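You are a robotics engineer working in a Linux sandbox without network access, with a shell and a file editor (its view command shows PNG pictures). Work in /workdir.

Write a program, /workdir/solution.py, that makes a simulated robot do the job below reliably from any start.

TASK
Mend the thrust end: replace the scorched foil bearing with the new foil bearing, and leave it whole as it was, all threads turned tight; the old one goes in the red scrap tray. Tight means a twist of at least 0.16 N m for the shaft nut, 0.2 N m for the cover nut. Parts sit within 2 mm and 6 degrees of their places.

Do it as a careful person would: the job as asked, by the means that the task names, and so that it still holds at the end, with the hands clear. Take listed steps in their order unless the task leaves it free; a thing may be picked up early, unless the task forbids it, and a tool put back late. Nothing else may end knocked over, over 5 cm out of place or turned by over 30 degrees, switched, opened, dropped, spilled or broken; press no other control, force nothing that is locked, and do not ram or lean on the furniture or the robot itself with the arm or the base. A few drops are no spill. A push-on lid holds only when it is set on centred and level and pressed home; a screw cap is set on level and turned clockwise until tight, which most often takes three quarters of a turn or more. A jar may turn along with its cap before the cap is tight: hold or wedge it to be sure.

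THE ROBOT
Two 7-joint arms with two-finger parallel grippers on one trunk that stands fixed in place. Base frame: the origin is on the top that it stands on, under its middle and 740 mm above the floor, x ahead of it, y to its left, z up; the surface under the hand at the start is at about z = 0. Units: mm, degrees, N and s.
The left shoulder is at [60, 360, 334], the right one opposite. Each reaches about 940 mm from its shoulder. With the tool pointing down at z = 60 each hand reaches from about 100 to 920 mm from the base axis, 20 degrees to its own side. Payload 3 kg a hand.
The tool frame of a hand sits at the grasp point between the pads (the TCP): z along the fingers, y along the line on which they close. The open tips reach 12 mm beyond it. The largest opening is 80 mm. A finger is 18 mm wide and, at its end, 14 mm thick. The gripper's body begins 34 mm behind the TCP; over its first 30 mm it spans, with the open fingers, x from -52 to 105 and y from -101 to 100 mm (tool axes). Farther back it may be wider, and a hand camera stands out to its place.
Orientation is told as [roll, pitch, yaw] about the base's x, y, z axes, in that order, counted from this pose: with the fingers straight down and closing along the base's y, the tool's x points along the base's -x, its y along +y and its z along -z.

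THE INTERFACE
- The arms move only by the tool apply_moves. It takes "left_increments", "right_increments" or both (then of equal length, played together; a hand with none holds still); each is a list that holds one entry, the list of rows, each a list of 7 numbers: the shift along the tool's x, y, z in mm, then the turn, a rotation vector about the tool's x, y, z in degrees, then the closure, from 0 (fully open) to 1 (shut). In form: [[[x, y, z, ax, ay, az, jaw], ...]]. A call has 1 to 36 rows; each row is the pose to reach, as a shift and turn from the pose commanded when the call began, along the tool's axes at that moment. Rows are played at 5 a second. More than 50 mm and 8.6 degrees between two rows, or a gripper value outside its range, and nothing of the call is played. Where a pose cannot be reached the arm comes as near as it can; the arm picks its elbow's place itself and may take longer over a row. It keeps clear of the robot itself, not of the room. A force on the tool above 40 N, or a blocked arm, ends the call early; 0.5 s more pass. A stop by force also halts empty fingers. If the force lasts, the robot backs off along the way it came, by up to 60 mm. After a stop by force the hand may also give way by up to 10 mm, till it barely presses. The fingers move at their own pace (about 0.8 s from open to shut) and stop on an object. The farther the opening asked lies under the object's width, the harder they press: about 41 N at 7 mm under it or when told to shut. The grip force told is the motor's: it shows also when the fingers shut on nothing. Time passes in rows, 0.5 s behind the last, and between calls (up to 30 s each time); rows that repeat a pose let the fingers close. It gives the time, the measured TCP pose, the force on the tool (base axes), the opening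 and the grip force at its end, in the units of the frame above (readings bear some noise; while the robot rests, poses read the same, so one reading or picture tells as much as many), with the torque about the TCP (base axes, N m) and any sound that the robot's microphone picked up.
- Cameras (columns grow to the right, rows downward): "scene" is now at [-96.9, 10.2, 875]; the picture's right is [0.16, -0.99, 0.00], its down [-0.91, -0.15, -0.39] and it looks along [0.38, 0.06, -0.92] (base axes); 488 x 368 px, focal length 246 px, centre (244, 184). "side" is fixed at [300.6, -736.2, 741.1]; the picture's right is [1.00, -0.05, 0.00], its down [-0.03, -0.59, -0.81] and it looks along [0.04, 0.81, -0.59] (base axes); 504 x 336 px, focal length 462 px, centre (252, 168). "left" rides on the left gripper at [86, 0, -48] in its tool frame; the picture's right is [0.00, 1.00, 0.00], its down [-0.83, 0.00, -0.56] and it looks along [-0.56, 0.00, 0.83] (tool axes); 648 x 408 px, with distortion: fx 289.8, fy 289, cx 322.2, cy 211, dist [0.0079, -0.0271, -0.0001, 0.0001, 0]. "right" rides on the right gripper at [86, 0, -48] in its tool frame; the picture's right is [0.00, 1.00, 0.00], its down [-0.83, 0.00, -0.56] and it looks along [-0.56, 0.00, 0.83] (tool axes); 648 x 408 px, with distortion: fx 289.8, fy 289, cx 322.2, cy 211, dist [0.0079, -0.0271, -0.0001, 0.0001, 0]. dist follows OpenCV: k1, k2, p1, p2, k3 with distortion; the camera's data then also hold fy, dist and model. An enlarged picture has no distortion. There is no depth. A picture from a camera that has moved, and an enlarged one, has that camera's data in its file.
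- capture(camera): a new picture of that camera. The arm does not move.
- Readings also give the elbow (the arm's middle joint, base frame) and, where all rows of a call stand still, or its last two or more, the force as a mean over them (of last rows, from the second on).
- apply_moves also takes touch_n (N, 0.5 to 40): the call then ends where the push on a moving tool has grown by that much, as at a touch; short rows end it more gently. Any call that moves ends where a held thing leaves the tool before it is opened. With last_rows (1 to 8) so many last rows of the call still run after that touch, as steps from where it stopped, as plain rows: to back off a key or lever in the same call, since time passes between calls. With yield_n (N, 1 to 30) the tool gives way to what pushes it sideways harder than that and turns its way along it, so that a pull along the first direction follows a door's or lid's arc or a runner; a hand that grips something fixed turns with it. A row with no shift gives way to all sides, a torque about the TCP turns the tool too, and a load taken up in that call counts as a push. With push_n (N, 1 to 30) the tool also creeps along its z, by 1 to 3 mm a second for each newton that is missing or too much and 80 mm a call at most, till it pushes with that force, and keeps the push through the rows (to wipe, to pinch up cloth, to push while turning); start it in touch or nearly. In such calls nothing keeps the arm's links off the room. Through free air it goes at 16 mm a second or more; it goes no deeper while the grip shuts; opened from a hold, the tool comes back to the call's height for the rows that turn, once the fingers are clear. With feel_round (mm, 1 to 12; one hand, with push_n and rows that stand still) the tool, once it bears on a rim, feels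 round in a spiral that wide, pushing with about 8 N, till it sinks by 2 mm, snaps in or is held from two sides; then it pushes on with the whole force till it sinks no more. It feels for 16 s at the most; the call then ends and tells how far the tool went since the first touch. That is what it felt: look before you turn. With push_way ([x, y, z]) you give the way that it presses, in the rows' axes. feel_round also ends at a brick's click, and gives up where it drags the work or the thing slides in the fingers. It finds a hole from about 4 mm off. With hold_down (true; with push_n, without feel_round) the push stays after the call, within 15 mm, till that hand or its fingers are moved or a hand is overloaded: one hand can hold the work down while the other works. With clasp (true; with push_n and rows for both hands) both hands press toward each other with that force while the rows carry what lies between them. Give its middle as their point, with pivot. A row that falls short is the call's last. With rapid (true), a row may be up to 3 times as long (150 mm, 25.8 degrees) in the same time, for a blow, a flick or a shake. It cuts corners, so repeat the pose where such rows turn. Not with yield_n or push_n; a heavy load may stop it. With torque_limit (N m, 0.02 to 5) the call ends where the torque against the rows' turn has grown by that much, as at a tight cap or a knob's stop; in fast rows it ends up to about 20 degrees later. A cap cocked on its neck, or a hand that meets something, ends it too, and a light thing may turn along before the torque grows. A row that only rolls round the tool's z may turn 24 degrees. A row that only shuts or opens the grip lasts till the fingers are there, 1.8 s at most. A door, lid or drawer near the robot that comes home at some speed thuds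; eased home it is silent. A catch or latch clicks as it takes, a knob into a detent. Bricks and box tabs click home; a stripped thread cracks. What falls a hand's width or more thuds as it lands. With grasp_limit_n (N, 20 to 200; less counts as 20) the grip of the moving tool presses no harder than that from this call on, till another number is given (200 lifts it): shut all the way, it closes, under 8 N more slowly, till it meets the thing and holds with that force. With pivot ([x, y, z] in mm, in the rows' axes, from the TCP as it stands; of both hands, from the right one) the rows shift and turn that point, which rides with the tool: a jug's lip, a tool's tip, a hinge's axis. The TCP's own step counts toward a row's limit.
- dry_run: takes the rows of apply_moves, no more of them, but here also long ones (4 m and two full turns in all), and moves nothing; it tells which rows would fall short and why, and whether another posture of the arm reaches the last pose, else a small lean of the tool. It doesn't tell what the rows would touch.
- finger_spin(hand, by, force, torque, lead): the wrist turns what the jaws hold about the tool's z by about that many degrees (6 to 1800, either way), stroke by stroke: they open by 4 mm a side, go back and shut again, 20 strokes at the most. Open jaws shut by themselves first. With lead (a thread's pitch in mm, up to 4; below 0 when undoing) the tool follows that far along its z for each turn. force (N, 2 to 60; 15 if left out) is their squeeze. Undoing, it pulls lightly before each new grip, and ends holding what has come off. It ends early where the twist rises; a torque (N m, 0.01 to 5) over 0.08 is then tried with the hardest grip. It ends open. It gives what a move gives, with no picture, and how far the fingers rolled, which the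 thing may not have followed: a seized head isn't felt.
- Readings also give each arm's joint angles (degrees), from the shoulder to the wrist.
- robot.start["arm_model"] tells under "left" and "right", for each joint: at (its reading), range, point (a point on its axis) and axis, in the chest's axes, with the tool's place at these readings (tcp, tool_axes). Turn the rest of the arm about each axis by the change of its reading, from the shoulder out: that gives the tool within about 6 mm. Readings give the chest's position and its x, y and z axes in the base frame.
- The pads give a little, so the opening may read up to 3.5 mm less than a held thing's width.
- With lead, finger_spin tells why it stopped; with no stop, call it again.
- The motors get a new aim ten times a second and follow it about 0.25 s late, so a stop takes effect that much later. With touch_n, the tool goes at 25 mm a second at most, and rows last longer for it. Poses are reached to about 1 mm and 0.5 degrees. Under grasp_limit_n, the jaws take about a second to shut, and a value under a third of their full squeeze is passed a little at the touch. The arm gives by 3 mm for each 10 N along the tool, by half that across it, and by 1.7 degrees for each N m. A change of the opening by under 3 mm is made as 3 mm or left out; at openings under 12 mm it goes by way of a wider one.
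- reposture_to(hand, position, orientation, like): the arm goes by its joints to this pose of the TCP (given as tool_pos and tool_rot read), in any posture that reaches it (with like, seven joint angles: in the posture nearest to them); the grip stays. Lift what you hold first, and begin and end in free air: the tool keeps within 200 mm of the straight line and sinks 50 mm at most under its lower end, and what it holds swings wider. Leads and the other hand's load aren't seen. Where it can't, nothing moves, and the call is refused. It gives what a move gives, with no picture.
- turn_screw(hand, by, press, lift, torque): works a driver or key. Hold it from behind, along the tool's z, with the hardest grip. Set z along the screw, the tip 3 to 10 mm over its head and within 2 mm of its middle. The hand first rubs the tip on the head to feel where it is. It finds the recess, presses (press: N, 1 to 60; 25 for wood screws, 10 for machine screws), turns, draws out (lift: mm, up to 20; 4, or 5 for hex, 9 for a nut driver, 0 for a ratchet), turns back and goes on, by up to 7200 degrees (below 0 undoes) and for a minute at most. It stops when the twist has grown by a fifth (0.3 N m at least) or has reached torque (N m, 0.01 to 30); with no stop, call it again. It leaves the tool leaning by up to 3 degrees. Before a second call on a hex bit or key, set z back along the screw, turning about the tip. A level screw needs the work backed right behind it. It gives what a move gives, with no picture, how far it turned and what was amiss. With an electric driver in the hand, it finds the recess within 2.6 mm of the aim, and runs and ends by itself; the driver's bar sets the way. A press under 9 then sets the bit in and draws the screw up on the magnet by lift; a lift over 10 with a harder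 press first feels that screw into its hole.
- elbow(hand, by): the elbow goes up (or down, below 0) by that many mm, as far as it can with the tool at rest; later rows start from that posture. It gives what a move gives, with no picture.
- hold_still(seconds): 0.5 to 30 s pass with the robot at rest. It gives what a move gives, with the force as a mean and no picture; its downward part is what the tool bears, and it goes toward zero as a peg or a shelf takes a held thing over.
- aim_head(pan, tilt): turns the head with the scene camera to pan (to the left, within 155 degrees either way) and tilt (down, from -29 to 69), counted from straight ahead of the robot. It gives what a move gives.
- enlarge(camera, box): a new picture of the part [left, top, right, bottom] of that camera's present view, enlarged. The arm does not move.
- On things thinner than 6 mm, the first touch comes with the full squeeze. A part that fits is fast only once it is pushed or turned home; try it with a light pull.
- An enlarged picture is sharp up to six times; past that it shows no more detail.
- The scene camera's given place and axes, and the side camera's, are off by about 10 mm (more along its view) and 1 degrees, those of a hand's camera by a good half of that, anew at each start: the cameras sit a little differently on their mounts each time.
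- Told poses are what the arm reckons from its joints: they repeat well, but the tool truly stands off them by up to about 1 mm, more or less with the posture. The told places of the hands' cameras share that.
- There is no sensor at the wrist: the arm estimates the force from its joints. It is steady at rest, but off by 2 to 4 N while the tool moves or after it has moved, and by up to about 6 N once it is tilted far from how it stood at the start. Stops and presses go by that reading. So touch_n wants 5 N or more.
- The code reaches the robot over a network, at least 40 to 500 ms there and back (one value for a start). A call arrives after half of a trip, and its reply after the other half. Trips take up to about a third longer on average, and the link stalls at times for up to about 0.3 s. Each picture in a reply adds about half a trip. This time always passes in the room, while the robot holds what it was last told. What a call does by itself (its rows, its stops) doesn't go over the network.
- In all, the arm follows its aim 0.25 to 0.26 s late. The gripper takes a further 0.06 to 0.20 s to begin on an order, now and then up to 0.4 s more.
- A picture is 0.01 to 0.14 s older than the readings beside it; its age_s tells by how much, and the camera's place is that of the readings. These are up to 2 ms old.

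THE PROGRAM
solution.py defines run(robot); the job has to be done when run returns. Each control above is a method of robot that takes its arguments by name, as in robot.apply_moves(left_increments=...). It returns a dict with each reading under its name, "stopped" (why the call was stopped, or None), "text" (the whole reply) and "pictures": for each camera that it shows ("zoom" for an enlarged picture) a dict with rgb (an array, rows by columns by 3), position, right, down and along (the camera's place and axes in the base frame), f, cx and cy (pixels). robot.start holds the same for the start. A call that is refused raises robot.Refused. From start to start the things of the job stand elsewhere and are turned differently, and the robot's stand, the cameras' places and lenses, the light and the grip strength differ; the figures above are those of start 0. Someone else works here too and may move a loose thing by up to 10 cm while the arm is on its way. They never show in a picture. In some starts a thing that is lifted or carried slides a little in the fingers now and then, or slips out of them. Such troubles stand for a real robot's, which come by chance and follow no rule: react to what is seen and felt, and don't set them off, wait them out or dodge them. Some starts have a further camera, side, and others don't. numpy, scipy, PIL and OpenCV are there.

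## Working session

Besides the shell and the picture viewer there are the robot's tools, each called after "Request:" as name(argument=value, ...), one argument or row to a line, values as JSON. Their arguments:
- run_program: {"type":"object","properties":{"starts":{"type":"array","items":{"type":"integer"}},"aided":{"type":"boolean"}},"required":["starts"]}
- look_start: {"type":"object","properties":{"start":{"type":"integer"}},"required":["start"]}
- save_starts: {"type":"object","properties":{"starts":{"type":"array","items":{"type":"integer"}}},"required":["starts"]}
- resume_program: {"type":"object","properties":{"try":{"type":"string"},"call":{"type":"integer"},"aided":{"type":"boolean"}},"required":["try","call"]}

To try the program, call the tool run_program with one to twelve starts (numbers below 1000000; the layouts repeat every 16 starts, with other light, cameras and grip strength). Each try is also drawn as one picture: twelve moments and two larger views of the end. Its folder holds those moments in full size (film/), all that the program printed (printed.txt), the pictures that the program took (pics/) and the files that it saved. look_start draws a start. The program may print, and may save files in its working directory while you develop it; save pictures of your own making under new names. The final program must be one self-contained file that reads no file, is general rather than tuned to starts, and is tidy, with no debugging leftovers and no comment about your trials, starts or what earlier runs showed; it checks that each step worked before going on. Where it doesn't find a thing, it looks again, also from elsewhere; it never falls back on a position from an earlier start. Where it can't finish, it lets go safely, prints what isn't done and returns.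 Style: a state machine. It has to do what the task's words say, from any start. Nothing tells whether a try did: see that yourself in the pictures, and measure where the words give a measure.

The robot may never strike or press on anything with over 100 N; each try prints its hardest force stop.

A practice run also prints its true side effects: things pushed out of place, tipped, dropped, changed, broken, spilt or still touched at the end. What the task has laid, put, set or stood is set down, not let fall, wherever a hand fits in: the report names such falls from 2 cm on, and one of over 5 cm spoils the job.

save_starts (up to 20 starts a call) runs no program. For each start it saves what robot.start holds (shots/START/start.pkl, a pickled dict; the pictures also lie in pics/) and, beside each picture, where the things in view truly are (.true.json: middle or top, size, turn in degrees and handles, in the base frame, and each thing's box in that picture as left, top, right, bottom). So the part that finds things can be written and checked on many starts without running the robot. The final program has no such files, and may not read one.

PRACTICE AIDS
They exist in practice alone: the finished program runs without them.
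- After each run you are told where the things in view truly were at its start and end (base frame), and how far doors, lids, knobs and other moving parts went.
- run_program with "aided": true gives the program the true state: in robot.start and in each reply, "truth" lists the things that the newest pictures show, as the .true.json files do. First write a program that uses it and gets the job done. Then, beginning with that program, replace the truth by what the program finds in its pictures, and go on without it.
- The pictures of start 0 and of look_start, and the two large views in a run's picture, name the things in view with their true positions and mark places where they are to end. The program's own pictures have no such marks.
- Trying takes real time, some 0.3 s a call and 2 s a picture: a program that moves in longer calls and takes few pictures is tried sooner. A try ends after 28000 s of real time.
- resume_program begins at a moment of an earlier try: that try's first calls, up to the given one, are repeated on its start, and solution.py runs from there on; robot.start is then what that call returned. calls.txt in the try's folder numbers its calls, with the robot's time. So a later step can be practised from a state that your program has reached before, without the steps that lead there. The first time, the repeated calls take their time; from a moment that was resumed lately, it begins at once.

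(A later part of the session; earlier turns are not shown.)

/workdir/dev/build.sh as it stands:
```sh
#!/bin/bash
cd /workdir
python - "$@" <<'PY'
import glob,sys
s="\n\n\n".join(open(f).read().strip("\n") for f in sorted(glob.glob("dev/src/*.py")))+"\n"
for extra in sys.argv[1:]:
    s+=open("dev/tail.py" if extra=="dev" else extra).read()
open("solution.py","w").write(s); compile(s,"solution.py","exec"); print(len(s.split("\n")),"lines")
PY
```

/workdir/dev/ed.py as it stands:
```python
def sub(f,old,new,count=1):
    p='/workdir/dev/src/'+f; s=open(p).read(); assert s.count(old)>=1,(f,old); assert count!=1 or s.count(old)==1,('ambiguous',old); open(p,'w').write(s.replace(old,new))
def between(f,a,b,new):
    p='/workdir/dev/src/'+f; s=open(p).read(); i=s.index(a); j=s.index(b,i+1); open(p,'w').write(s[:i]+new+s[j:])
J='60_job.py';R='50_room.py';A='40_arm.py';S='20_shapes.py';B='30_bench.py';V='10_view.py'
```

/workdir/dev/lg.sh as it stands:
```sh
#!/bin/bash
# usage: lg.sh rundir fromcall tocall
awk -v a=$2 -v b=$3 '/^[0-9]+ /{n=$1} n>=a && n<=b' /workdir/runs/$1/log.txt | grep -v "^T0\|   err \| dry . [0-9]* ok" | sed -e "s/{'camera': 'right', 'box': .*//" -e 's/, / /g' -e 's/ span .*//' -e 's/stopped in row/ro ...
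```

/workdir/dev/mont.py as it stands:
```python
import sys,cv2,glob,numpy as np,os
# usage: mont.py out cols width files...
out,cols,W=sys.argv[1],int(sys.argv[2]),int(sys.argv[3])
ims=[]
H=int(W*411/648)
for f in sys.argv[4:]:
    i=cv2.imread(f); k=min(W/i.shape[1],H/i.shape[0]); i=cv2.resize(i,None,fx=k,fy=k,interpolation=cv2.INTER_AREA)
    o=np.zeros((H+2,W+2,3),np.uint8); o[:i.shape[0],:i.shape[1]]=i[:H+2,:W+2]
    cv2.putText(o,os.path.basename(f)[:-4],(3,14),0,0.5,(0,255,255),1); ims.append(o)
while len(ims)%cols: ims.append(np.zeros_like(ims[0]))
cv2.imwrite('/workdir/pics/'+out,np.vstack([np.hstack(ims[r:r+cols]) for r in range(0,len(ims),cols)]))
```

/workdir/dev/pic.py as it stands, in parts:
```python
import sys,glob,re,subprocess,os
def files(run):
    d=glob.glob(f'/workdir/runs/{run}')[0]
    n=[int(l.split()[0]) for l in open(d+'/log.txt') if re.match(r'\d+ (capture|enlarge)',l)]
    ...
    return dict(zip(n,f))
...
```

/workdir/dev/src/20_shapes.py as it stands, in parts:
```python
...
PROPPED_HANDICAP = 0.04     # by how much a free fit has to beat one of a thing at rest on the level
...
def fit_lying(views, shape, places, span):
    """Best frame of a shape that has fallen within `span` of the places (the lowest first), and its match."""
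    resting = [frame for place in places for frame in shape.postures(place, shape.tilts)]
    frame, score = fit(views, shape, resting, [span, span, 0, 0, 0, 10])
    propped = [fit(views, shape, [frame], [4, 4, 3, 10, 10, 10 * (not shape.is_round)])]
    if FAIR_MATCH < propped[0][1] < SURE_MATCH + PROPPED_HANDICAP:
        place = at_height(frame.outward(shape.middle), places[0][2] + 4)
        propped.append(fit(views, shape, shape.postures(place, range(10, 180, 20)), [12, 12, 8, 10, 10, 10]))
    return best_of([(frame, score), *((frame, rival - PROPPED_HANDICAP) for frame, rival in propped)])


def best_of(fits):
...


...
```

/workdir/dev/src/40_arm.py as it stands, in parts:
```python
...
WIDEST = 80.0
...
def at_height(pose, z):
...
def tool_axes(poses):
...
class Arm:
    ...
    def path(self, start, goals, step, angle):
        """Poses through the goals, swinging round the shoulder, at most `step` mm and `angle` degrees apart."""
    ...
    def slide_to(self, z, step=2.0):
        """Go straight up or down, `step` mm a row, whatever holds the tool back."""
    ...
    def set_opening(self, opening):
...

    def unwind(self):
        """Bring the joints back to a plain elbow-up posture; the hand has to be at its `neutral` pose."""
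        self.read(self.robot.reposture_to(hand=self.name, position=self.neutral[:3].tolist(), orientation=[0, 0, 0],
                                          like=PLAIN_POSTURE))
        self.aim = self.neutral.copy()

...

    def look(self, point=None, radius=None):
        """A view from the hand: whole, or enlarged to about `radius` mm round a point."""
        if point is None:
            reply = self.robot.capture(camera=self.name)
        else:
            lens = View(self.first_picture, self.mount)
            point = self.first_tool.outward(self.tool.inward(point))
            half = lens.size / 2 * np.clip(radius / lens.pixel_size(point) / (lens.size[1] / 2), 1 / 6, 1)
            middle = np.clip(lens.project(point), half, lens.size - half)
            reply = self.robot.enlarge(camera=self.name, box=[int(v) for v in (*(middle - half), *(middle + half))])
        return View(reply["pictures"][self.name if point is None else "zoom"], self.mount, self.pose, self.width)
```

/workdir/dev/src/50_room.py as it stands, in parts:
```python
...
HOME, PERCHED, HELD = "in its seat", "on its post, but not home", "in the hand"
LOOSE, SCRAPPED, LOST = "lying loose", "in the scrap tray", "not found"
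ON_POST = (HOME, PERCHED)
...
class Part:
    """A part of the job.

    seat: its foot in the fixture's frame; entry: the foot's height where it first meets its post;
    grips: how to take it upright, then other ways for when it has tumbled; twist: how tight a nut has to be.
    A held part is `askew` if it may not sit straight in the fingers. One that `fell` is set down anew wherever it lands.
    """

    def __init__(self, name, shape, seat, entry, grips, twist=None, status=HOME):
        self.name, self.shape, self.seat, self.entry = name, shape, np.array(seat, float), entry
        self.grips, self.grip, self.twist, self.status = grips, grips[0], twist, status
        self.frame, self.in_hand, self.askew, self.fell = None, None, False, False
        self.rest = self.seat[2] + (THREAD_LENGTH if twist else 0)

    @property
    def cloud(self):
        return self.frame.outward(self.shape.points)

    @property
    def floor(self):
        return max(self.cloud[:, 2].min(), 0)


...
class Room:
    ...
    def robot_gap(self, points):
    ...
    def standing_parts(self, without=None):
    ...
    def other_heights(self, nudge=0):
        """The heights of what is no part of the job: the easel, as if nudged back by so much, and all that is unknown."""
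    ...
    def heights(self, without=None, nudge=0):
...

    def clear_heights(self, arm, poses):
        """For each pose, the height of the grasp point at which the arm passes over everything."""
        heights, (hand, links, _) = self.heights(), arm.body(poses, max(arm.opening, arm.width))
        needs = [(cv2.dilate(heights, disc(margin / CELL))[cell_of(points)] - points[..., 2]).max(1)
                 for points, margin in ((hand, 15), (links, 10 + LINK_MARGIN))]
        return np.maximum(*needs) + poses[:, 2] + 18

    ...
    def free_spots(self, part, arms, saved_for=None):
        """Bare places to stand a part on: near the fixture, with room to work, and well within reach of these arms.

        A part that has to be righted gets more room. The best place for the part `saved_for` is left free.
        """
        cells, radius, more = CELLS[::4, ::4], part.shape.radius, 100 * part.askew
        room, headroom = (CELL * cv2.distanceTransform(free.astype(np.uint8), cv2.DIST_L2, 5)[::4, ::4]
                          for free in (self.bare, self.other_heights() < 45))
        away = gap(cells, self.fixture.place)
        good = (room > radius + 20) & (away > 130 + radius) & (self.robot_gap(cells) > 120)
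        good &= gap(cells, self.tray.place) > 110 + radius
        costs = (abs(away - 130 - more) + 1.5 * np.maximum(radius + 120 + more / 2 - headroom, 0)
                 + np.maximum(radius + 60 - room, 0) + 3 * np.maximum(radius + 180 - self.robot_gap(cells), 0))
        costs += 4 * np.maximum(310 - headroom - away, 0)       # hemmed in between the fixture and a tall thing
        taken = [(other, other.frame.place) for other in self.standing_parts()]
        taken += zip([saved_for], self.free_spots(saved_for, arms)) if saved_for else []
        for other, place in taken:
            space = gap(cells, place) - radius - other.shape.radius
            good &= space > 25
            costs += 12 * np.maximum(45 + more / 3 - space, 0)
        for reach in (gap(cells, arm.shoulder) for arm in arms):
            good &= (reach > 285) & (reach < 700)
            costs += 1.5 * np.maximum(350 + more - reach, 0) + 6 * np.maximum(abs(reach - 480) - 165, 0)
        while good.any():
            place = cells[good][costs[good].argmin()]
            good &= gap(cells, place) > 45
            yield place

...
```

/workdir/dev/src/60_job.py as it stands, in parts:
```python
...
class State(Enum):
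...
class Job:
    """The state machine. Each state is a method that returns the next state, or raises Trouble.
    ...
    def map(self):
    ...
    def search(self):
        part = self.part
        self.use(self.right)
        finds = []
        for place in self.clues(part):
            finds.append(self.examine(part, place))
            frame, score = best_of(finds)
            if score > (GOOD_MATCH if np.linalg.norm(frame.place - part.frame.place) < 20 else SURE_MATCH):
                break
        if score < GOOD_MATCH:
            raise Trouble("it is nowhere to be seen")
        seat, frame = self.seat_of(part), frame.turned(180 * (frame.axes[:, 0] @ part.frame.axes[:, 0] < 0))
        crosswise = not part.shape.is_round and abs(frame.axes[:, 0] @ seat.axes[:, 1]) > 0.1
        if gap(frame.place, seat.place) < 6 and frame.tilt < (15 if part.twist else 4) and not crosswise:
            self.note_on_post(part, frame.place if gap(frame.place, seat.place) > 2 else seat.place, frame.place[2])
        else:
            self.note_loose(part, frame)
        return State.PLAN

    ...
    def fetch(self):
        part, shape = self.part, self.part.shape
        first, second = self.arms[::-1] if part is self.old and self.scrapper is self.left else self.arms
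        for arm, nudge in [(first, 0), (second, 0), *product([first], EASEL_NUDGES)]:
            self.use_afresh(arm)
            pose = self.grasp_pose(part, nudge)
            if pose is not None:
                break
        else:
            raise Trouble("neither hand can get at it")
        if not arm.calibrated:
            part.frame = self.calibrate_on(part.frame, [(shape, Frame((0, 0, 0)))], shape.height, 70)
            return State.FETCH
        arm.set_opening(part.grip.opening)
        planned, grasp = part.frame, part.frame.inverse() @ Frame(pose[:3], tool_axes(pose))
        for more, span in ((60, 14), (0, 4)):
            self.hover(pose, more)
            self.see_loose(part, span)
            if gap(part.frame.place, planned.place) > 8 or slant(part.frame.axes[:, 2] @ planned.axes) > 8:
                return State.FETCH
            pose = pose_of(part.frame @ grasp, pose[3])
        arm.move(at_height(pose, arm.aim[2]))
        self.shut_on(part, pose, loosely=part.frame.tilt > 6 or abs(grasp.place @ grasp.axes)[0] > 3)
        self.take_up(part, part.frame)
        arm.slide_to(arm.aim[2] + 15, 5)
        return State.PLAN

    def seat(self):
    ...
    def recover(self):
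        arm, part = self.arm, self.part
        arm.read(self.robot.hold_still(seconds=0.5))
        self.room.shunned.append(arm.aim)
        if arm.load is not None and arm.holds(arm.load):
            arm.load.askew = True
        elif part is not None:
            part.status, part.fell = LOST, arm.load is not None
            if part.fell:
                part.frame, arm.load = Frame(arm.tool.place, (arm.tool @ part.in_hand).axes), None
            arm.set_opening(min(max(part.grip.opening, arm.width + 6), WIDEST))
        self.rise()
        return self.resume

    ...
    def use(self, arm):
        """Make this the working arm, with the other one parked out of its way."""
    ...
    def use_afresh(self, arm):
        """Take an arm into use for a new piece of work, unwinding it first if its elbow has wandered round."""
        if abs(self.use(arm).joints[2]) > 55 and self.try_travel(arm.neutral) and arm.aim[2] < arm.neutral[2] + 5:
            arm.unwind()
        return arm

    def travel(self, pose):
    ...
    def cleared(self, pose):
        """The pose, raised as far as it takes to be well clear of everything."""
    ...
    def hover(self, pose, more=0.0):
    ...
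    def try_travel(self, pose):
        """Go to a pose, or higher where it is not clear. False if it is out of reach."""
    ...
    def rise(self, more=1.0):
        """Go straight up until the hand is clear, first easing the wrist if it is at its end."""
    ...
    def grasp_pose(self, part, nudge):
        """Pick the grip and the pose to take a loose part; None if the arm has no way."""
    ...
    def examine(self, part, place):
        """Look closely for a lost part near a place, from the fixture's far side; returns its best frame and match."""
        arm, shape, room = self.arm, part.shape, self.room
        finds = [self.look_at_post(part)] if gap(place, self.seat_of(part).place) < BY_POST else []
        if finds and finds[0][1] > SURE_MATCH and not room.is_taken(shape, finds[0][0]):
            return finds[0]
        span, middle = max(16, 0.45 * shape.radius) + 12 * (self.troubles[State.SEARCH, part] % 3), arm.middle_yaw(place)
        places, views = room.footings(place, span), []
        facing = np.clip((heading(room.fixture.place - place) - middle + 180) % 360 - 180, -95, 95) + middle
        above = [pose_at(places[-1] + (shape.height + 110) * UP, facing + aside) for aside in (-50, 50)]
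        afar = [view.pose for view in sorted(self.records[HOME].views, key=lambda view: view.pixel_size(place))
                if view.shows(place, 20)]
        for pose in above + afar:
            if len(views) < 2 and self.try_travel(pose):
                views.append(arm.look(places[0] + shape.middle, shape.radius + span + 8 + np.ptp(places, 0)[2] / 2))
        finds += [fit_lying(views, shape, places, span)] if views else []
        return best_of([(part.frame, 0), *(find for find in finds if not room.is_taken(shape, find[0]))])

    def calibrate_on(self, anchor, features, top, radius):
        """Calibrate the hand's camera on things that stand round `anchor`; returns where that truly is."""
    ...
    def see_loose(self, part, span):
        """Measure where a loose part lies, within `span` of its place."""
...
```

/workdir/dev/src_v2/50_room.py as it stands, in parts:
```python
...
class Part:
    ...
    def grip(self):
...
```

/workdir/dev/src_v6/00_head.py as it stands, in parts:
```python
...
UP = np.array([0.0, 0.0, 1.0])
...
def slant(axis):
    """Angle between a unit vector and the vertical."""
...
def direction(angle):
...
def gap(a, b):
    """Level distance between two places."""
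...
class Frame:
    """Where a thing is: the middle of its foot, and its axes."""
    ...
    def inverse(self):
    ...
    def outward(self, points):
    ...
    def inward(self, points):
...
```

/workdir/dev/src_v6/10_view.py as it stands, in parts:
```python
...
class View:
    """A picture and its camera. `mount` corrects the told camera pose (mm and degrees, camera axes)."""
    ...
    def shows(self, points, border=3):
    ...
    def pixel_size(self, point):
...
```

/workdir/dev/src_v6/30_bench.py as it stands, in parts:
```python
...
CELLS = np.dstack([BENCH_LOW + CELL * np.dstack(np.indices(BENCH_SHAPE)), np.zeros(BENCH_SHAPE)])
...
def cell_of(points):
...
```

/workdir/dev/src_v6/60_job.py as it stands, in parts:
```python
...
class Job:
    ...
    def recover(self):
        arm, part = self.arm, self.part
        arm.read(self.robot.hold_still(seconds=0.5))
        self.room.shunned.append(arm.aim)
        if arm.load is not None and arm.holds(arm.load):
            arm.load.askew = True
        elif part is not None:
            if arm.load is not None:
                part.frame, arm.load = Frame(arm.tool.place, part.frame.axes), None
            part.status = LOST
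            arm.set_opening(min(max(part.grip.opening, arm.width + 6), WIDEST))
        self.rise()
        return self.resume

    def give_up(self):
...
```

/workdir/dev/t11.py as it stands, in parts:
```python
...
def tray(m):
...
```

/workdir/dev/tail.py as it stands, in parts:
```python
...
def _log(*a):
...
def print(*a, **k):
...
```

```bash
cd /workdir; dev/lg.sh 029_start87 905 956 210 | grep -v "truth\|enlarge\| fit " | cut -c1-210 | head -60; python3 dev/pic.py 029_start87 935 942 948 953
```

```text
905 dry r 31 right hand would fall short: row 27 28 29 30 31 (row 27: the arm would meet the robot's body; short by 11.0 mm and 3.0 degrees; no clear posture reaches the last pose from here)
906 dry r 32 right hand would fall short: row 21 22 23 24 25 26 27 28 29 30 31 32 (row 21: joint 4 at its end (1 is at the shoulder); short by 20.0 mm and 5.0 degrees; no clear posture reaches the last 
907 dry r 32 right hand would fall short: row 28 29 30 31 32 (row 28: the arm would meet the robot's body; short by 8.0 mm and 2.0 degrees; no clear posture reaches the last pose from here)
908 dry r 31 right hand would fall short: row 27 28 29 30 31 (row 27: the arm would meet the robot's body; short by 19.0 mm and 2.0 degrees; no clear posture reaches the last pose from here)
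909 dry r 31 right hand would fall short: row 27 28 29 30 31 (row 27: the arm would meet the robot's body; short by 28.0 mm and 4.0 degrees; no clear posture reaches the last pose from here)
910 dry r 30 right hand would fall short: row 26 27 28 29 30 (row 26: the arm would meet the robot's body; short by 17.0 mm and 2.0 degrees; no clear posture reaches the last pose from here)
911 dry r 31 right hand would fall short: row 27 28 29 30 31 (row 27: the arm would meet the robot's body; short by 19.0 mm and 2.0 degrees; no clear posture reaches the last pose from here)
912 dry r 31 right hand would fall short: row 31 (row 31: the arm would meet the robot's body; short by 27.0 mm and 0.0 degrees; no clear posture reaches the last pose from here)
913 dry r 31 right hand would fall short: row 31 (row 31: the arm can't take that pose from this posture; short by 31.0 mm and 0.0 degrees; no clear posture reaches the last pose from here; it does with the too
914 dry r 31 right hand would fall short: row 27 28 29 30 31 (row 27: the arm would meet the robot's body; short by 29.0 mm and 4.0 degrees; no clear posture reaches the last pose from here)
915 dry r 31 right hand would fall short: row 27 28 29 30 31 (row 27: the arm would meet the robot's body; short by 25.0 mm and 19.0 degrees; no clear posture reaches the last pose from here)
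916 dry r 31 right hand would fall short: row 27 28 29 30 31 (row 27: the arm would meet the robot's body; short by 19.0 mm and 7.0 degrees; no clear posture reaches the last pose from here)
917 dry r 31 right hand would fall short: row 27 28 29 30 31 (row 27: the arm would meet the robot's body; short by 27.0 mm and 26.0 degrees; no clear posture reaches the last pose from here)
918 dry r 31 right hand would fall short: row 27 28 29 30 31 (row 27: the arm would meet the robot's body; short by 39.0 mm and 6.0 degrees; no clear posture reaches the last pose from here)
919 dry r 31 right hand would fall short: row 27 28 29 30 31 (row 27: the arm would meet the robot's body; short by 30.0 mm and 4.0 degrees; no clear posture reaches the last pose from here)
920 dry r 31 right hand would fall short: row 27 28 29 30 31 (row 27: the arm would meet the robot's body; short by 17.0 mm and 4.0 degrees; no clear posture reaches the last pose from here)
921 dry r 31 right hand would fall short: row 27 28 29 30 31 (row 27: the arm would meet the robot's body; short by 11.0 mm and 3.0 degrees; no clear posture reaches the last pose from here)
922 dry r 31 right hand would fall short: row 27 28 29 30 31 (row 27: the arm would meet the robot's body; short by 29.0 mm and 4.0 degrees; no clear posture reaches the last pose from here)
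923 dry r 31 right hand would fall short: row 27 28 29 30 31 (row 27: the arm would meet the robot's body; short by 16.0 mm and 10.0 degrees; no clear posture reaches the last pose from here)
924 dry r 31 right hand would fall short: row 31 (row 31: the arm would meet the robot's body; short by 24.0 mm and 0.0 degrees; no clear posture reaches the last pose from here; it does with the tool turned by
925 dry r 31 right hand would fall short: row 30 31 (row 30: the arm would meet the robot's body; short by 46.0 mm and 0.0 degrees; no clear posture reaches the last pose from here)
926 dry r 30 right hand would fall short: row 26 27 28 29 30 (row 26: the arm would meet the robot's body; short by 14.0 mm and 2.0 degrees; no clear posture reaches the last pose from here)
927 dry r 31 right hand would fall short: row 27 28 29 30 31 (row 27: the arm would meet the robot's body; short by 17.0 mm and 2.0 degrees; no clear posture reaches the last pose from here)
928 dry r 32 right hand would fall short: row 21 22 23 24 25 26 27 28 29 30 31 32 (row 21: joint 4 at its end (1 is at the shoulder); short by 19.0 mm and 5.0 degrees; no clear posture reaches the last 
929 dry r 32 right hand would fall short: row 28 29 30 31 32 (row 28: the arm would meet the robot's body; short by 13.0 mm and 4.0 degrees; no clear posture reaches the last pose from here)
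930 dry r 31 right hand would fall short: row 27 28 29 30 31 (row 27: the arm would meet the robot's body; short by 17.0 mm and 2.0 degrees; no clear posture reaches the last pose from here)
931 dry r 31 right hand would fall short: row 27 28 29 30 31 (row 27: the arm would meet the robot's body; short by 17.0 mm and 5.0 degrees; no clear posture reaches the last pose from here)
932 dry r 31 right hand would fall short: row 27 28 29 30 31 (row 27: the arm would meet the robot's body; short by 28.0 mm and 34.0 degrees; no clear posture reaches the last pose from here)
933 dry r 31 right hand would fall short: row 27 28 29 30 31 (row 27: the arm would meet the robot's body; short by 24.0 mm and 3.0 degrees; no clear posture reaches the last pose from here)
934 dry r 31 right hand would fall short: row 27 28 29 30 31 (row 27: the arm would meet the robot's body; short by 18.0 mm and 5.0 degrees; no clear posture reaches the last pose from here)
935 dry r 31 right hand would fall short: row 27 28 29 30 31 (row 27: the arm would meet the robot's body; short by 16.0 mm and 2.0 degrees; no clear posture reaches the last pose from here)
936 dry r 31 right hand would fall short: row 27 28 29 30 31 (row 27: the arm would meet the robot's body; short by 23.0 mm and 17.0 degrees; no clear posture reaches the last pose from here)
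937 dry r 31 right hand would fall short: row 27 28 29 30 31 (row 27: the arm would meet the robot's body; short by 16.0 mm and 2.0 degrees; no clear posture reaches the last pose from here)
938 dry r 31 right hand would fall short: row 27 28 29 30 31 (row 27: the arm would meet the robot's body; short by 25.0 mm and 3.0 degrees; no clear posture reaches the last pose from here)
 GRASP right 0 None (73 25.5 42 0.0) 9.7s
939 t=1801.8 r n=3 p [-78.7 -881.6 499.1] [0.1 0.0 -59.8] F [0.0 -0.2 -1.6] Tz 0.02 w 80.0 g 0.1 q [-59 -5 -44 98 -3 86 -42]
941 t=1808.8 l n=28 p [510.1 360.3 419.8] [0.2 0.0 0.1] F [-1.2 -0.8 -0.3] Tz 0.0 w 80.0 g 0.0 q [-93 60 121 122 -48 97 41]
942 t=1813.6 r n=0 {'hand': 'left' 'position': [509.9 360.1 420.0] 'orientation': [0 0 0] 'like': [0 -20 0 125 0 75 0]} p [-79.0 -881.9 499.0] [0.1 0.0 -59.8] F [0.4 0.8 -1.2] Tz -0.04 w 80.0 g 0.0 q [-59 -5 -4
943 dry l 27 left hand would fall short: row 21 22 23 24 25 26 27 (row 21: the arm would meet the other arm; short by 26.0 mm and 11.0 degrees; another posture of the arm reaches the last pose)
944 dry l 23 left hand would fall short: row 16 17 18 19 20 21 22 23 (row 16: the arm would meet the other arm; short by 12.0 mm and 2.0 degrees; no clear posture reaches the last pose from here; it does wi
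 GRASP left 0 [ 57.89 -116.14 39.72 -284.86 19.33 -5.13] (80 25.5 42 0.0) 1.1s
946 t=1817.6 l n=2 p [510.5 359.8 419.9] [0.0 0.0 0.1] F [-1.9 -0.3 -1.1] Tz -0.06 w 42.0 g 0.0 q [0 -20 0 126 0 73 0]
947 t=1825.8 l n=36 p [136.2 -107.5 186.7] [-9.4 -15.5 106.5] F [-1.0 -0.8 -1.2] Tz -0.07 w 42.0 g 0.1 q [50 10 33 129 -14 61 -162]
948 t=1828.0 l n=7 p [57.8 -115.8 159.0] [0.0 -20.2 75.3] F [-1.0 -0.8 -1.6] Tz -0.05 w 42.0 g 0.1 q [53 17 39 126 -17 62 -181]
950 t=1830.5 l n=4 p [58.2 -116.1 99.2] [-0.1 -20.2 75.8] F [-0.3 -1.8 0.4] Tz -0.06 w 42.0 g 0.1 q [57 25 35 126 -22 56 -176]
952 t=1832.5 l n=2 p [58.2 -116.0 99.3] [-0.1 -20.2 75.8] F [-0.2 -1.9 0.4] Tz -0.05 w 42.0 g 0.0 q [57 25 35 126 -22 56 -176]
953 t=1838.2 l n=24 {'touch_n': 8} p [57.9 -116.9 40.0] [-0.1 -20.2 75.8] F [-0.5 -1.5 0.0] Tz 0.08 w 42.0 g 0.1 q [59 33 31 125 -28 50 -172]
954 t=1839.9 l n=2 p [58.0 -116.8 40.1] [-0.1 -20.1 75.8] F [-0.7 -1.6 0.0] Tz 0.08 w 25.3 g 43.1 q [59 33 31 125 -28 50 -172]
955 t=1841.5 l n=4 p [57.7 -116.1 54.7] [-0.1 -20.0 75.8] F [-0.1 -1.8 -3.9] Tz -0.09 w 25.3 g 43.6 q [58 31 32 126 -27 51 -173]
== STOW cover t 1841.5 real 1664
!! stow (cover): there is no free place for it
== RECOVER cover t 1841.5 real 1664
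956 t=1843.0 r n=0 {'seconds': 0.5} p [-79.0 -881.9 499.0] [0.1 0.0 -59.8] F [0.5 0.6 -1.3] Tz -0.02 w 80.0 g 0.1 q [-59 -5 -44 98 -3 86 -42]Traceback (most recent call last):
  File "/workdir/dev/pic.py", line 11, in <module>
    else: out.append(m[min(k for k in m if k>=int(a))])
                       ~~~^^^^^^^^^^^^^^^^^^^^^^^^^^^
ValueError: min() iterable argument is empty
```

```bash
cd /workdir; dev/lg.sh 029_start90 595 752 190 | grep -v "^[0-9]* dry\|enlarge\|capture" | awk '/^[0-9]+ t=/{print substr($0,1,75); next} {print}' | awk '{k=$0; if (k!=p) print; p=k}' | sed -n '1,12p;28,110p' | cut -c1-130
```

```text
596 t=1320.2 r n=36 p [510.9 -359.5 419.9] [0.1 0.0 0.1] F [0.6 0.3 1.4] Tz
597 t=1321.5 r n=2 p [510.9 -359.7 419.5] [0.1 0.1 0.2] F [1.0 0.4 1.7] Tz 
598 t=1327.0 r n=0 {'hand': 'right' 'position': [510.0 -360.0 420.0] 'orien
 GRASP right 0 [179.86 187.96 30.5 75. -0. 0. ] (30.5 49 62 0.0) 0.5s
600 t=1329.4 r n=2 p [509.8 -360.3 419.7] [-0.1 0.2 0.2] F [-0.5 0.5 0.5] T
601 t=1335.1 r n=24 p [179.8 188.4 120.0] [0.0 0.2 75.0] F [1.7 1.2 1.6] Tz
 truth new foil bearing [178.0 190.0 15.0] [0.0 30.0] yaw -164.0 tilt 0
 fit NEW_BEARING [178.44 189.8 0. ] yaw 0.0 tilt 0.0 score 0.60 moved [-1.42 1.84 0. ] g1 0.1s
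603 t=1337.4 r n=4 p [178.7 190.0 60.1] [0.0 0.2 75.0] F [-0.9 2.0 1.2] Tz 
 truth new foil bearing [156.0 246.0 15.0] [0.0 30.0] yaw -161.0 tilt 0
 fit NEW_BEARING [179.41 187.09 0. ] yaw 0.0 tilt 0.0 score 0.03 moved [ 0.97 -2.71 0. ] g1 0.1s
!! fetch (new bearing): it is not where it was
 truth new foil bearing [156.0 246.0 15.0] [0.0 30.0] yaw -161.0 tilt 0
617 t=1364.5 r n=23 p [310.8 20.7 204.7] [-0.1 -0.1 171.6] F [0.0 0.6 2.4] 
 truth new foil bearing [156.0 246.0 15.0] [0.0 30.0] yaw -161.0 tilt 0
 fit NEW_BEARING [312.62 13.5 55.35] yaw -89.7 tilt 0.0 score 0.12 moved [ 1.97 -6.82 -30.05] g1 0.3s
 fit NEW_BEARING [314.21 1.08 60.79] yaw -91.7 tilt 28.5 score 0.17 moved [ 1.59 -12.42 5.44] g1 0.2s
620 t=1373.4 r n=32 p [310.7 20.3 210.0] [0.1 0.0 -43.3] F [0.7 0.9 1.5] Tz
 truth new foil bearing [156.0 246.0 15.0] [0.0 30.0] yaw -161.0 tilt 0
623 t=1378.9 r n=18 p [310.7 20.3 209.9] [0.0 -0.1 56.5] F [1.4 1.1 0.4] Tz
 truth new foil bearing [156.0 246.0 15.0] [0.0 30.0] yaw -161.0 tilt 0
 fit NEW_BEARING [328.02 18.41 85.88] yaw -96.0 tilt 65.0 score 0.13 moved [17.37 -1.91 15.88] g38 1.6s
 fit NEW_BEARING [327.95 18.29 87.37] yaw -96.0 tilt 66.1 score 0.13 moved [-0.07 -0.12 1.49] g1 0.2s
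 EXAM bearing 0.17 false [312.95 8.13 73.97] 29
626 t=1387.3 r n=23 p [399.3 -520.1 400.1] [-0.2 0.1 -90.0] F [-0.4 1.1 -0.
627 t=1388.7 r n=2 p [399.3 -520.1 400.1] [-0.2 0.1 -90.0] F [-0.3 1.0 -0.7
 truth new foil bearing [156.0 246.0 15.0] [0.0 30.0] yaw -161.0 tilt 0
630 t=1393.8 r n=16 p [419.8 -300.4 419.7] [-0.3 -0.1 -0.1] F [0.4 1.1 -0.4
631 t=1395.1 r n=2 p [419.8 -300.4 419.7] [-0.3 -0.1 -0.1] F [0.4 1.1 -0.3]
 truth new foil bearing [156.0 246.0 15.0] [0.0 30.0] yaw -161.0 tilt 0
634 t=1400.7 r n=18 p [420.0 -300.2 419.2] [-0.2 -0.1 99.7] F [1.2 0.0 -0.1
635 t=1402.0 r n=2 p [420.0 -300.2 419.2] [-0.2 -0.1 99.7] F [1.2 0.0 -0.2]
 truth new foil bearing [156.0 246.0 15.0] [0.0 30.0] yaw -161.0 tilt 0
638 t=1406.9 r n=15 p [560.2 -39.3 399.7] [0.4 0.0 179.7] F [-0.7 -0.7 1.3]
639 t=1408.1 r n=2 p [560.2 -39.4 399.7] [0.4 0.0 179.6] F [-0.7 -0.7 1.3] 
 truth new foil bearing [156.0 246.0 15.0] [0.0 30.0] yaw -161.0 tilt 0
642 t=1411.8 r n=9 p [420.0 58.9 420.0] [0.0 0.1 -170.1] F [-1.0 1.2 1.3] T
643 t=1413.1 r n=2 p [420.1 59.0 420.0] [0.0 0.1 -170.1] F [-1.0 1.2 1.3] T
 truth new foil bearing [156.0 246.0 15.0] [0.0 30.0] yaw -161.0 tilt 0
646 t=1417.9 r n=14 p [380.2 200.9 400.4] [0.2 -0.1 120.1] F [0.5 0.1 1.2] 
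647 t=1419.1 r n=2 p [380.2 200.9 400.6] [0.1 -0.1 120.1] F [0.5 0.2 1.1] T
 truth new foil bearing [156.0 246.0 15.0] [0.0 30.0] yaw -161.0 tilt 0
650 t=1426.2 r n=26 p [379.6 199.8 420.7] [0.0 0.0 -44.7] F [2.1 0.2 0.2] T
651 t=1427.5 r n=2 p [379.6 199.8 420.7] [0.0 0.0 -44.7] F [2.1 0.2 0.2] Tz
 truth new foil bearing [156.0 246.0 15.0] [0.0 30.0] yaw -161.0 tilt 0
 peaks (142,250)=1.00 (175,235)=0.52 (168,275)=0.40 (132,285)=0.30
 examine [142.5 250. 0. ]
656 t=1440.6 r n=26 p [380.1 200.4 400.5] [0.0 -0.1 120.2] F [-0.4 0.0 -0.1
 truth new foil bearing [156.0 246.0 15.0] [0.0 30.0] yaw -161.0 tilt 0
659 t=1445.3 r n=14 p [420.0 59.0 419.8] [0.0 0.0 -169.8] F [-0.5 0.1 1.1] 
 truth new foil bearing [156.0 246.0 15.0] [0.0 30.0] yaw -161.0 tilt 0
 fit NEW_BEARING [157.68 244.17 0. ] yaw 2.5 tilt 0.0 score 0.44 moved [15.18 -5.83 0. ] g38 1.6s
 fit NEW_BEARING [151.71 246.53 -6.24] yaw 2.5 tilt 2.1 score 0.51 moved [-5.97 2.36 -6.24] g1 0.2s
 EXAM bearing 0.47 false [152.27 246.51 8.75] 2
LIES new(152,247,9)t2WRONG[156.0 246.0 15.0]t0
== FETCH new bearing t 1445.3 real 1232
 GRASP right 0 None (30.5 49 62 0.0) 4.2s
741 t=1489.4 r n=36 p [-79.0 -882.0 500.0] [0.1 0.0 -60.1] F [-1.2 -0.3 -0.
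742 t=1490.8 r n=3 p [-79.3 -882.2 499.9] [0.1 0.0 -60.0] F [-1.7 0.8 0.1] 
 GRASP left 0 [153.84 242.85 22.45 -72.16 47.59 15.32] (30.5 49 62 0.0) 1.1s
 CAL [0. 0. 0. 0. 0. 0.] [151.71 246.53 -6.24] 2.53 miss inf
!! fetch (new bearing): the views from the hand do not agree
== RECOVER new bearing t 1490.8 real 1289
750 t=1496.4 r n=0 {'seconds': 0.5} p [-79.3 -882.2 499.9] [0.1 0.0 -60.0] 
751 t=1497.7 l n=2 p [-80.1 881.2 499.9] [-0.2 0.0 60.1] F [0.3 -0.2 0.5] T
```

```bash
cd /workdir; dev/lg.sh 029_start90 652 749 330 | grep "dry" | sed -e 's/.*(row [0-9]*: //' -e 's/short by.*degrees//' | sort | uniq -c | sort -rn | head; dev/lg.sh 029_start90 660 740 330 | grep "dry" | sed -e 's/.*short by//' | awk '{print $1}' | tr '\n' ' '; echo; for n in $(seq 0 15); do python3 - <<EOF
import json,glob
t=[x for f in sorted(glob.glob('/workdir/shots/$n/pics/*.true.json')+glob.glob('/workdir/shots/$n/*.true.json')) for x in (lambda d: d if isinstance(d,list) else d.get('things',[]))(json.load(open(f)))]
d={x['name']:x for x in t}
print($n, *[f"{k.split()[0]}:{[round(v) for v in d[k]['centre'][:2]]}" for k in d if any(w in k for w in ('new foil','tray','leaflet','thrust cover'))])
EOF
done
```

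```text
     42 the arm would meet the other arm; ; no clear posture reaches the last pose from here)
     20 the arm would meet the other arm; ; no clear posture reaches the last pose from here; it does with the 
      8 the arm would meet the other arm; ; no clear posture reaches the last pose from here; it does with 
      3 the arm would meet the other arm; ; no clear posture reaches the last pose from here; it do
      2 the arm would meet the robot's body; ; no clear posture reaches the last pose from here)
      2 the arm would meet the robot's body; ; another posture of the arm reaches the last pose)
      2 the arm would meet the other arm; ; no clear posture reaches the last pose from here; it does with the tool
      2 the arm would meet the other arm; ; no clear posture reaches the last pose from here; it does with the too
      2 the arm would meet the other arm; ; no clear posture reaches the last pose from here; it does 
      1 the arm would meet the robot's body; ; no clear posture reaches the last pose from here; it does wit
29.0 29.0 29.0 29.0 29.0 37.0 39.0 13.0 29.0 29.0 29.0 33.0 17.0 37.0 29.0 40.0 30.0 40.0 34.0 36.0 9.0 11.0 12.0 29.0 29.0 29.0 29.0 29.0 29.0 14.0 29.0 29.0 29.0 29.0 34.0 23.0 40.0 38.0 38.0 34.0 34.0 22.0 29.0 29.0 29.0 29.0 15.0 29.0 29.0 29.0 31.0 29.0 29.0 29.0 41.0 11.0 38.0 34.0 14.0 36.0 35.0 40.0 26.0 36.0 16.0 17.0 38.0 24.0 36.0 5.0 11.0 26.0 45.0 6.0 22.0 16.0 20.0 26.0 29.0 10.0 
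0 new:[301, -140] thrust:[260, -30] leaflet:[552, 11]
1 new:[155, 93] thrust:[310, 20] leaflet:[616, 35] red:[300, 340]
2 new:[117, 48] thrust:[260, -30] leaflet:[549, -28]
3 new:[248, 129] thrust:[260, -30] leaflet:[527, 80]
4 new:[150, 51] thrust:[310, 20] leaflet:[541, 5] red:[325, 202]
5 new:[233, 168] thrust:[310, 20] leaflet:[520, -72] red:[300, 340]
6 new:[120, 21] thrust:[260, -30] leaflet:[484, -113] red:[250, 290]
7 new:[123, 151] thrust:[260, -30] leaflet:[494, -35]
8 new:[255, -188] thrust:[260, -30] leaflet:[561, -31]
9 new:[223, 107] thrust:[310, -30] leaflet:[614, -18] red:[346, 134]
10 new:[178, 190] thrust:[310, 20] leaflet:[535, 120] red:[300, 340]
11 new:[154, 126] thrust:[310, 120] leaflet:[585, 173] red:[300, 440]
12 new:[308, 138] thrust:[260, -30] leaflet:[527, -144]
13 new:[298, 170] thrust:[260, -30] leaflet:[568, -164]
14 new:[282, -89] thrust:[310, 20] leaflet:[569, -44]
15 new:[105, 204] thrust:[310, 20] leaflet:[604, -29] red:[300, 340]
```

```bash
cd /workdir; cp -r dev/src dev/src_v7; cat > /tmp/e.py <<'EOF'
import sys; sys.path.insert(0,'/workdir/dev')
from ed import *
# wound arm
sub(J,'''        """Take an arm into use for a new piece of work, unwinding it first if its elbow has wandered round."""
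        if abs(self.use(arm).joints[2]) > 55 and self.try_travel(arm.neutral) and arm.aim[2] < arm.neutral[2] + 5:
            arm.unwind()
        return arm
''','''        """Take an arm into use for a new piece of work, unwinding it high over the bench if it needs that."""
        if self.use(arm).is_wound and self.cleared(arm.neutral)[2] == arm.neutral[2]:
            if any(map(self.try_travel, (arm.neutral, at_height(arm.aim, arm.neutral[2]), at_height(arm.aim, 330)))):
                arm.unwind()
        return arm
''')
sub(A,'''    def unwind(self):
        """Bring the joints back to a plain elbow-up posture; the hand has to be at its `neutral` pose."""
''','''    @property
    def is_wound(self):
        """Whether the elbow or the wrist has wandered round to where it limits the reach."""
        return abs(self.joints[2]) > 55 or abs(self.joints[4]) > 95

    def unwind(self):
        """Swing the joints back to a plain elbow-up posture, with the hand at its `neutral` pose."""
''')
sub(J,'''        part = self.part
        self.use(self.right)
        finds = []
''','''        part = self.part
        self.use_afresh(self.right)
        finds = []
''')
# recover
sub(J,'''            part.status, part.fell = LOST, arm.load is not None
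            if part.fell:
                part.frame, arm.load = Frame(arm.tool.place, (arm.tool @ part.in_hand).axes), None
            arm.set_opening(min(max(part.grip.opening, arm.width + 6), WIDEST))
        self.rise()
''','''            if arm.load is not None:
                part.frame, part.fell = Frame(arm.tool.place, (arm.tool @ part.in_hand).axes), True
            part.status, arm.load = LOST, None
            arm.set_opening(min(max(part.grip.opening, arm.width + 6), WIDEST))
        self.rise()
        self.use_afresh(arm)
''')
# spots where no plain grip is to be had
sub(J,'''        arm.slide_to(arm.aim[2] + 15, 5)
        return State.PLAN
''','''        if part.askew and planned.tilt < 6:
            self.room.bare &= gap(CELLS, planned.place) > 20       # no place to set a part down for a plain grip
        arm.slide_to(arm.aim[2] + 15, 5)
        return State.PLAN
''')
# propped fits
sub(S,'''    return best_of([(frame, score), *((frame, rival - PROPPED_HANDICAP) for frame, rival in propped)])
''','''    rivals = [(other, match - PROPPED_HANDICAP) for other, match in propped
              if other.place[2] > frame.place[2] or slant(other.axes[:, 2] @ frame.axes) > 6]
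    return best_of([(frame, score), *rivals])
'''.replace('match -','merit -').replace('other, match in','other, merit in'))
# soft limits for free places
between(R,'''        away = gap(cells, self.fixture.place)
        good = (room''','''        while good.any():''','''        away, by_robot = gap(cells, self.fixture.place), self.robot_gap(cells)
        lacks = [radius + 20 - room, 130 + radius - away, 120 - by_robot, 110 + radius - gap(cells, self.tray.place)]
        costs = (abs(away - 130 - more) + 1.5 * np.maximum(radius + 120 + more / 2 - headroom, 0)
                 + np.maximum(radius + 60 - room, 0) + 3 * np.maximum(radius + 180 - by_robot, 0))
        costs += 4 * np.maximum(310 - headroom - away, 0)       # hemmed in between the fixture and a tall thing
        good = room > radius + 5
        taken = [(other, other.frame.place) for other in self.standing_parts()]
        taken += zip([saved_for], self.free_spots(saved_for, arms)) if saved_for else []
        for other, place in taken:
            space = gap(cells, place) - radius - other.shape.radius
            good &= space > 25
            costs += 12 * np.maximum(45 + more / 3 - space, 0)
        for reach in (gap(cells, arm.shoulder) for arm in arms):
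            lacks += [285 - reach, reach - 700]
            costs += 1.5 * np.maximum(350 + more - reach, 0) + 6 * np.maximum(abs(reach - 480) - 165, 0)
        lack = np.max(lacks, 0)
        good &= lack < 40
        costs += (2000 + 20 * lack) * (lack >= 0)               # a cramped place only if there is no other
''')
# line of sight
sub(R,'''    def clear_heights(self, arm, poses):''','''    def in_sight(self, arm, pose, place):
        """Whether the hand's camera at a pose has a place in its picture, with no tall thing in between."""
        lens, moved = arm.lens, Frame(pose[:3], tool_axes(pose)) @ arm.first_tool.inverse()
        ray = np.linspace(place, moved.outward(lens.camera.place), 100)
        return lens.shows(moved.inward(place), 20) and (self.other_heights()[cell_of(ray)] <= np.maximum(ray[:, 2], 45)).all()

    def clear_heights(self, arm, poses):''')
sub(A,'''    def look(self, point=None, radius=None):''','''    @property
    def lens(self):
        """The hand's camera as it was with the tool at `first_tool`."""
        return View(self.first_picture, self.mount)

    def look(self, point=None, radius=None):''')
sub(A,'''            lens = View(self.first_picture, self.mount)
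            point = self.first_tool.outward(self.tool.inward(point))
''','''            lens, point = self.lens, self.first_tool.outward(self.tool.inward(point))
''')
sub(J,'''for aside in (-50, 50)]
        afar = [view.pose for view in sorted(self.records[HOME].views, key=lambda view: view.pixel_size(place))
                if view.shows(place, 20)]
        for pose in above + afar:
            if len(views) < 2 and self.try_travel(pose):
''','''for aside in (-50, 50, 0)]
        afar = [view.pose for view in sorted(self.records[HOME].views, key=lambda view: view.pixel_size(place))]
        for pose in above + afar:
            if len(views) < 2 and room.in_sight(arm, self.cleared(pose), places[0] + shape.middle) and self.try_travel(pose):
''')
EOF
python3 /tmp/e.py && dev/build.sh; grep -n "calibrated\|calibrate_on" dev/src/*.py
```

```text
1752 lines
dev/src/40_arm.py:76:        self.mount, self.calibrated = NO_MOUNT, False
dev/src/60_job.py:108:        self.room.fixture = self.calibrate_on(fixture, features, 135, 85)
dev/src/60_job.py:260:        if not arm.calibrated:
dev/src/60_job.py:261:            part.frame = self.calibrate_on(part.frame, [(shape, Frame((0, 0, 0)))], shape.height, 70)
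dev/src/60_job.py:537:    def calibrate_on(self, anchor, features, top, radius):
dev/src/60_job.py:547:        arm.mount, arm.calibrated = mount, True
```

```bash
cd /workdir; cat > /tmp/e.py <<'EOF'
import sys; sys.path.insert(0,'/workdir/dev')
from ed import *
sub(J,'''            part.frame = self.calibrate_on(part.frame, [(shape, Frame((0, 0, 0)))], shape.height, 70)
            return State.FETCH
''','''            sights = sorted((other for other in self.room.standing_parts() if other.status not in ON_POST or other is self.cover),
                            key=lambda other: 9 * other.frame.tilt + abs(gap(other.frame.place, arm.shoulder) - 430))
            sight = sights[self.troubles[State.FETCH, part] % len(sights)]
            self.calibrate_on(sight.frame, [(sight.shape, Frame((0, 0, 0)))], sight.shape.height, 70)
            return State.FETCH
''')
sub(J,'''            self.hover(pose, more)
            self.see_loose(part, span)
''','''            self.hover(pose, more)
            if self.room.in_sight(arm, arm.aim, part.frame.outward(part.shape.middle)):
                self.see_loose(part, span)
''')
sub(J,'''        part, shape = self.part, self.part.shape
        first, second''','''        part = self.part
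        first, second''')
EOF
python3 /tmp/e.py; cat > dev/xprobe.py <<'EOF'


# ---- development only: which moved places of the new bearing can be fetched
def _probe(job):
    room, part = job.room, job.new
    home = part.frame.place.copy(); H = room.heights(part); todo = []
    for r, n in ((55, 6), (100, 10)):
        for a in np.arange(n) * 360 / n:
            p = home + r * direction(a)
            if (H[gap(CELLS, p) < 32] > 3).any() or room.robot_gap(p + 15 * UP) < 32: continue
            todo.append(p)
    for arm in job.arms:
        if not todo: break
        job.use(arm); job.try_travel(arm.neutral); arm.unwind(); rest = []
        for p in todo:
            part.frame = Frame(p); n = job.robot.n
            pose = job.grasp_pose(part, 0)
            _log("PROBE", arm.name, np.round(p[:2]), job.robot.n - n, None if pose is None else np.round(pose[2:]))
            if pose is None: rest.append(p)
        todo = rest
    return State.DONE
Job.plan = _probe
EOF
dev/build.sh dev dev/xprobe.py
```

```text
1873 lines
```

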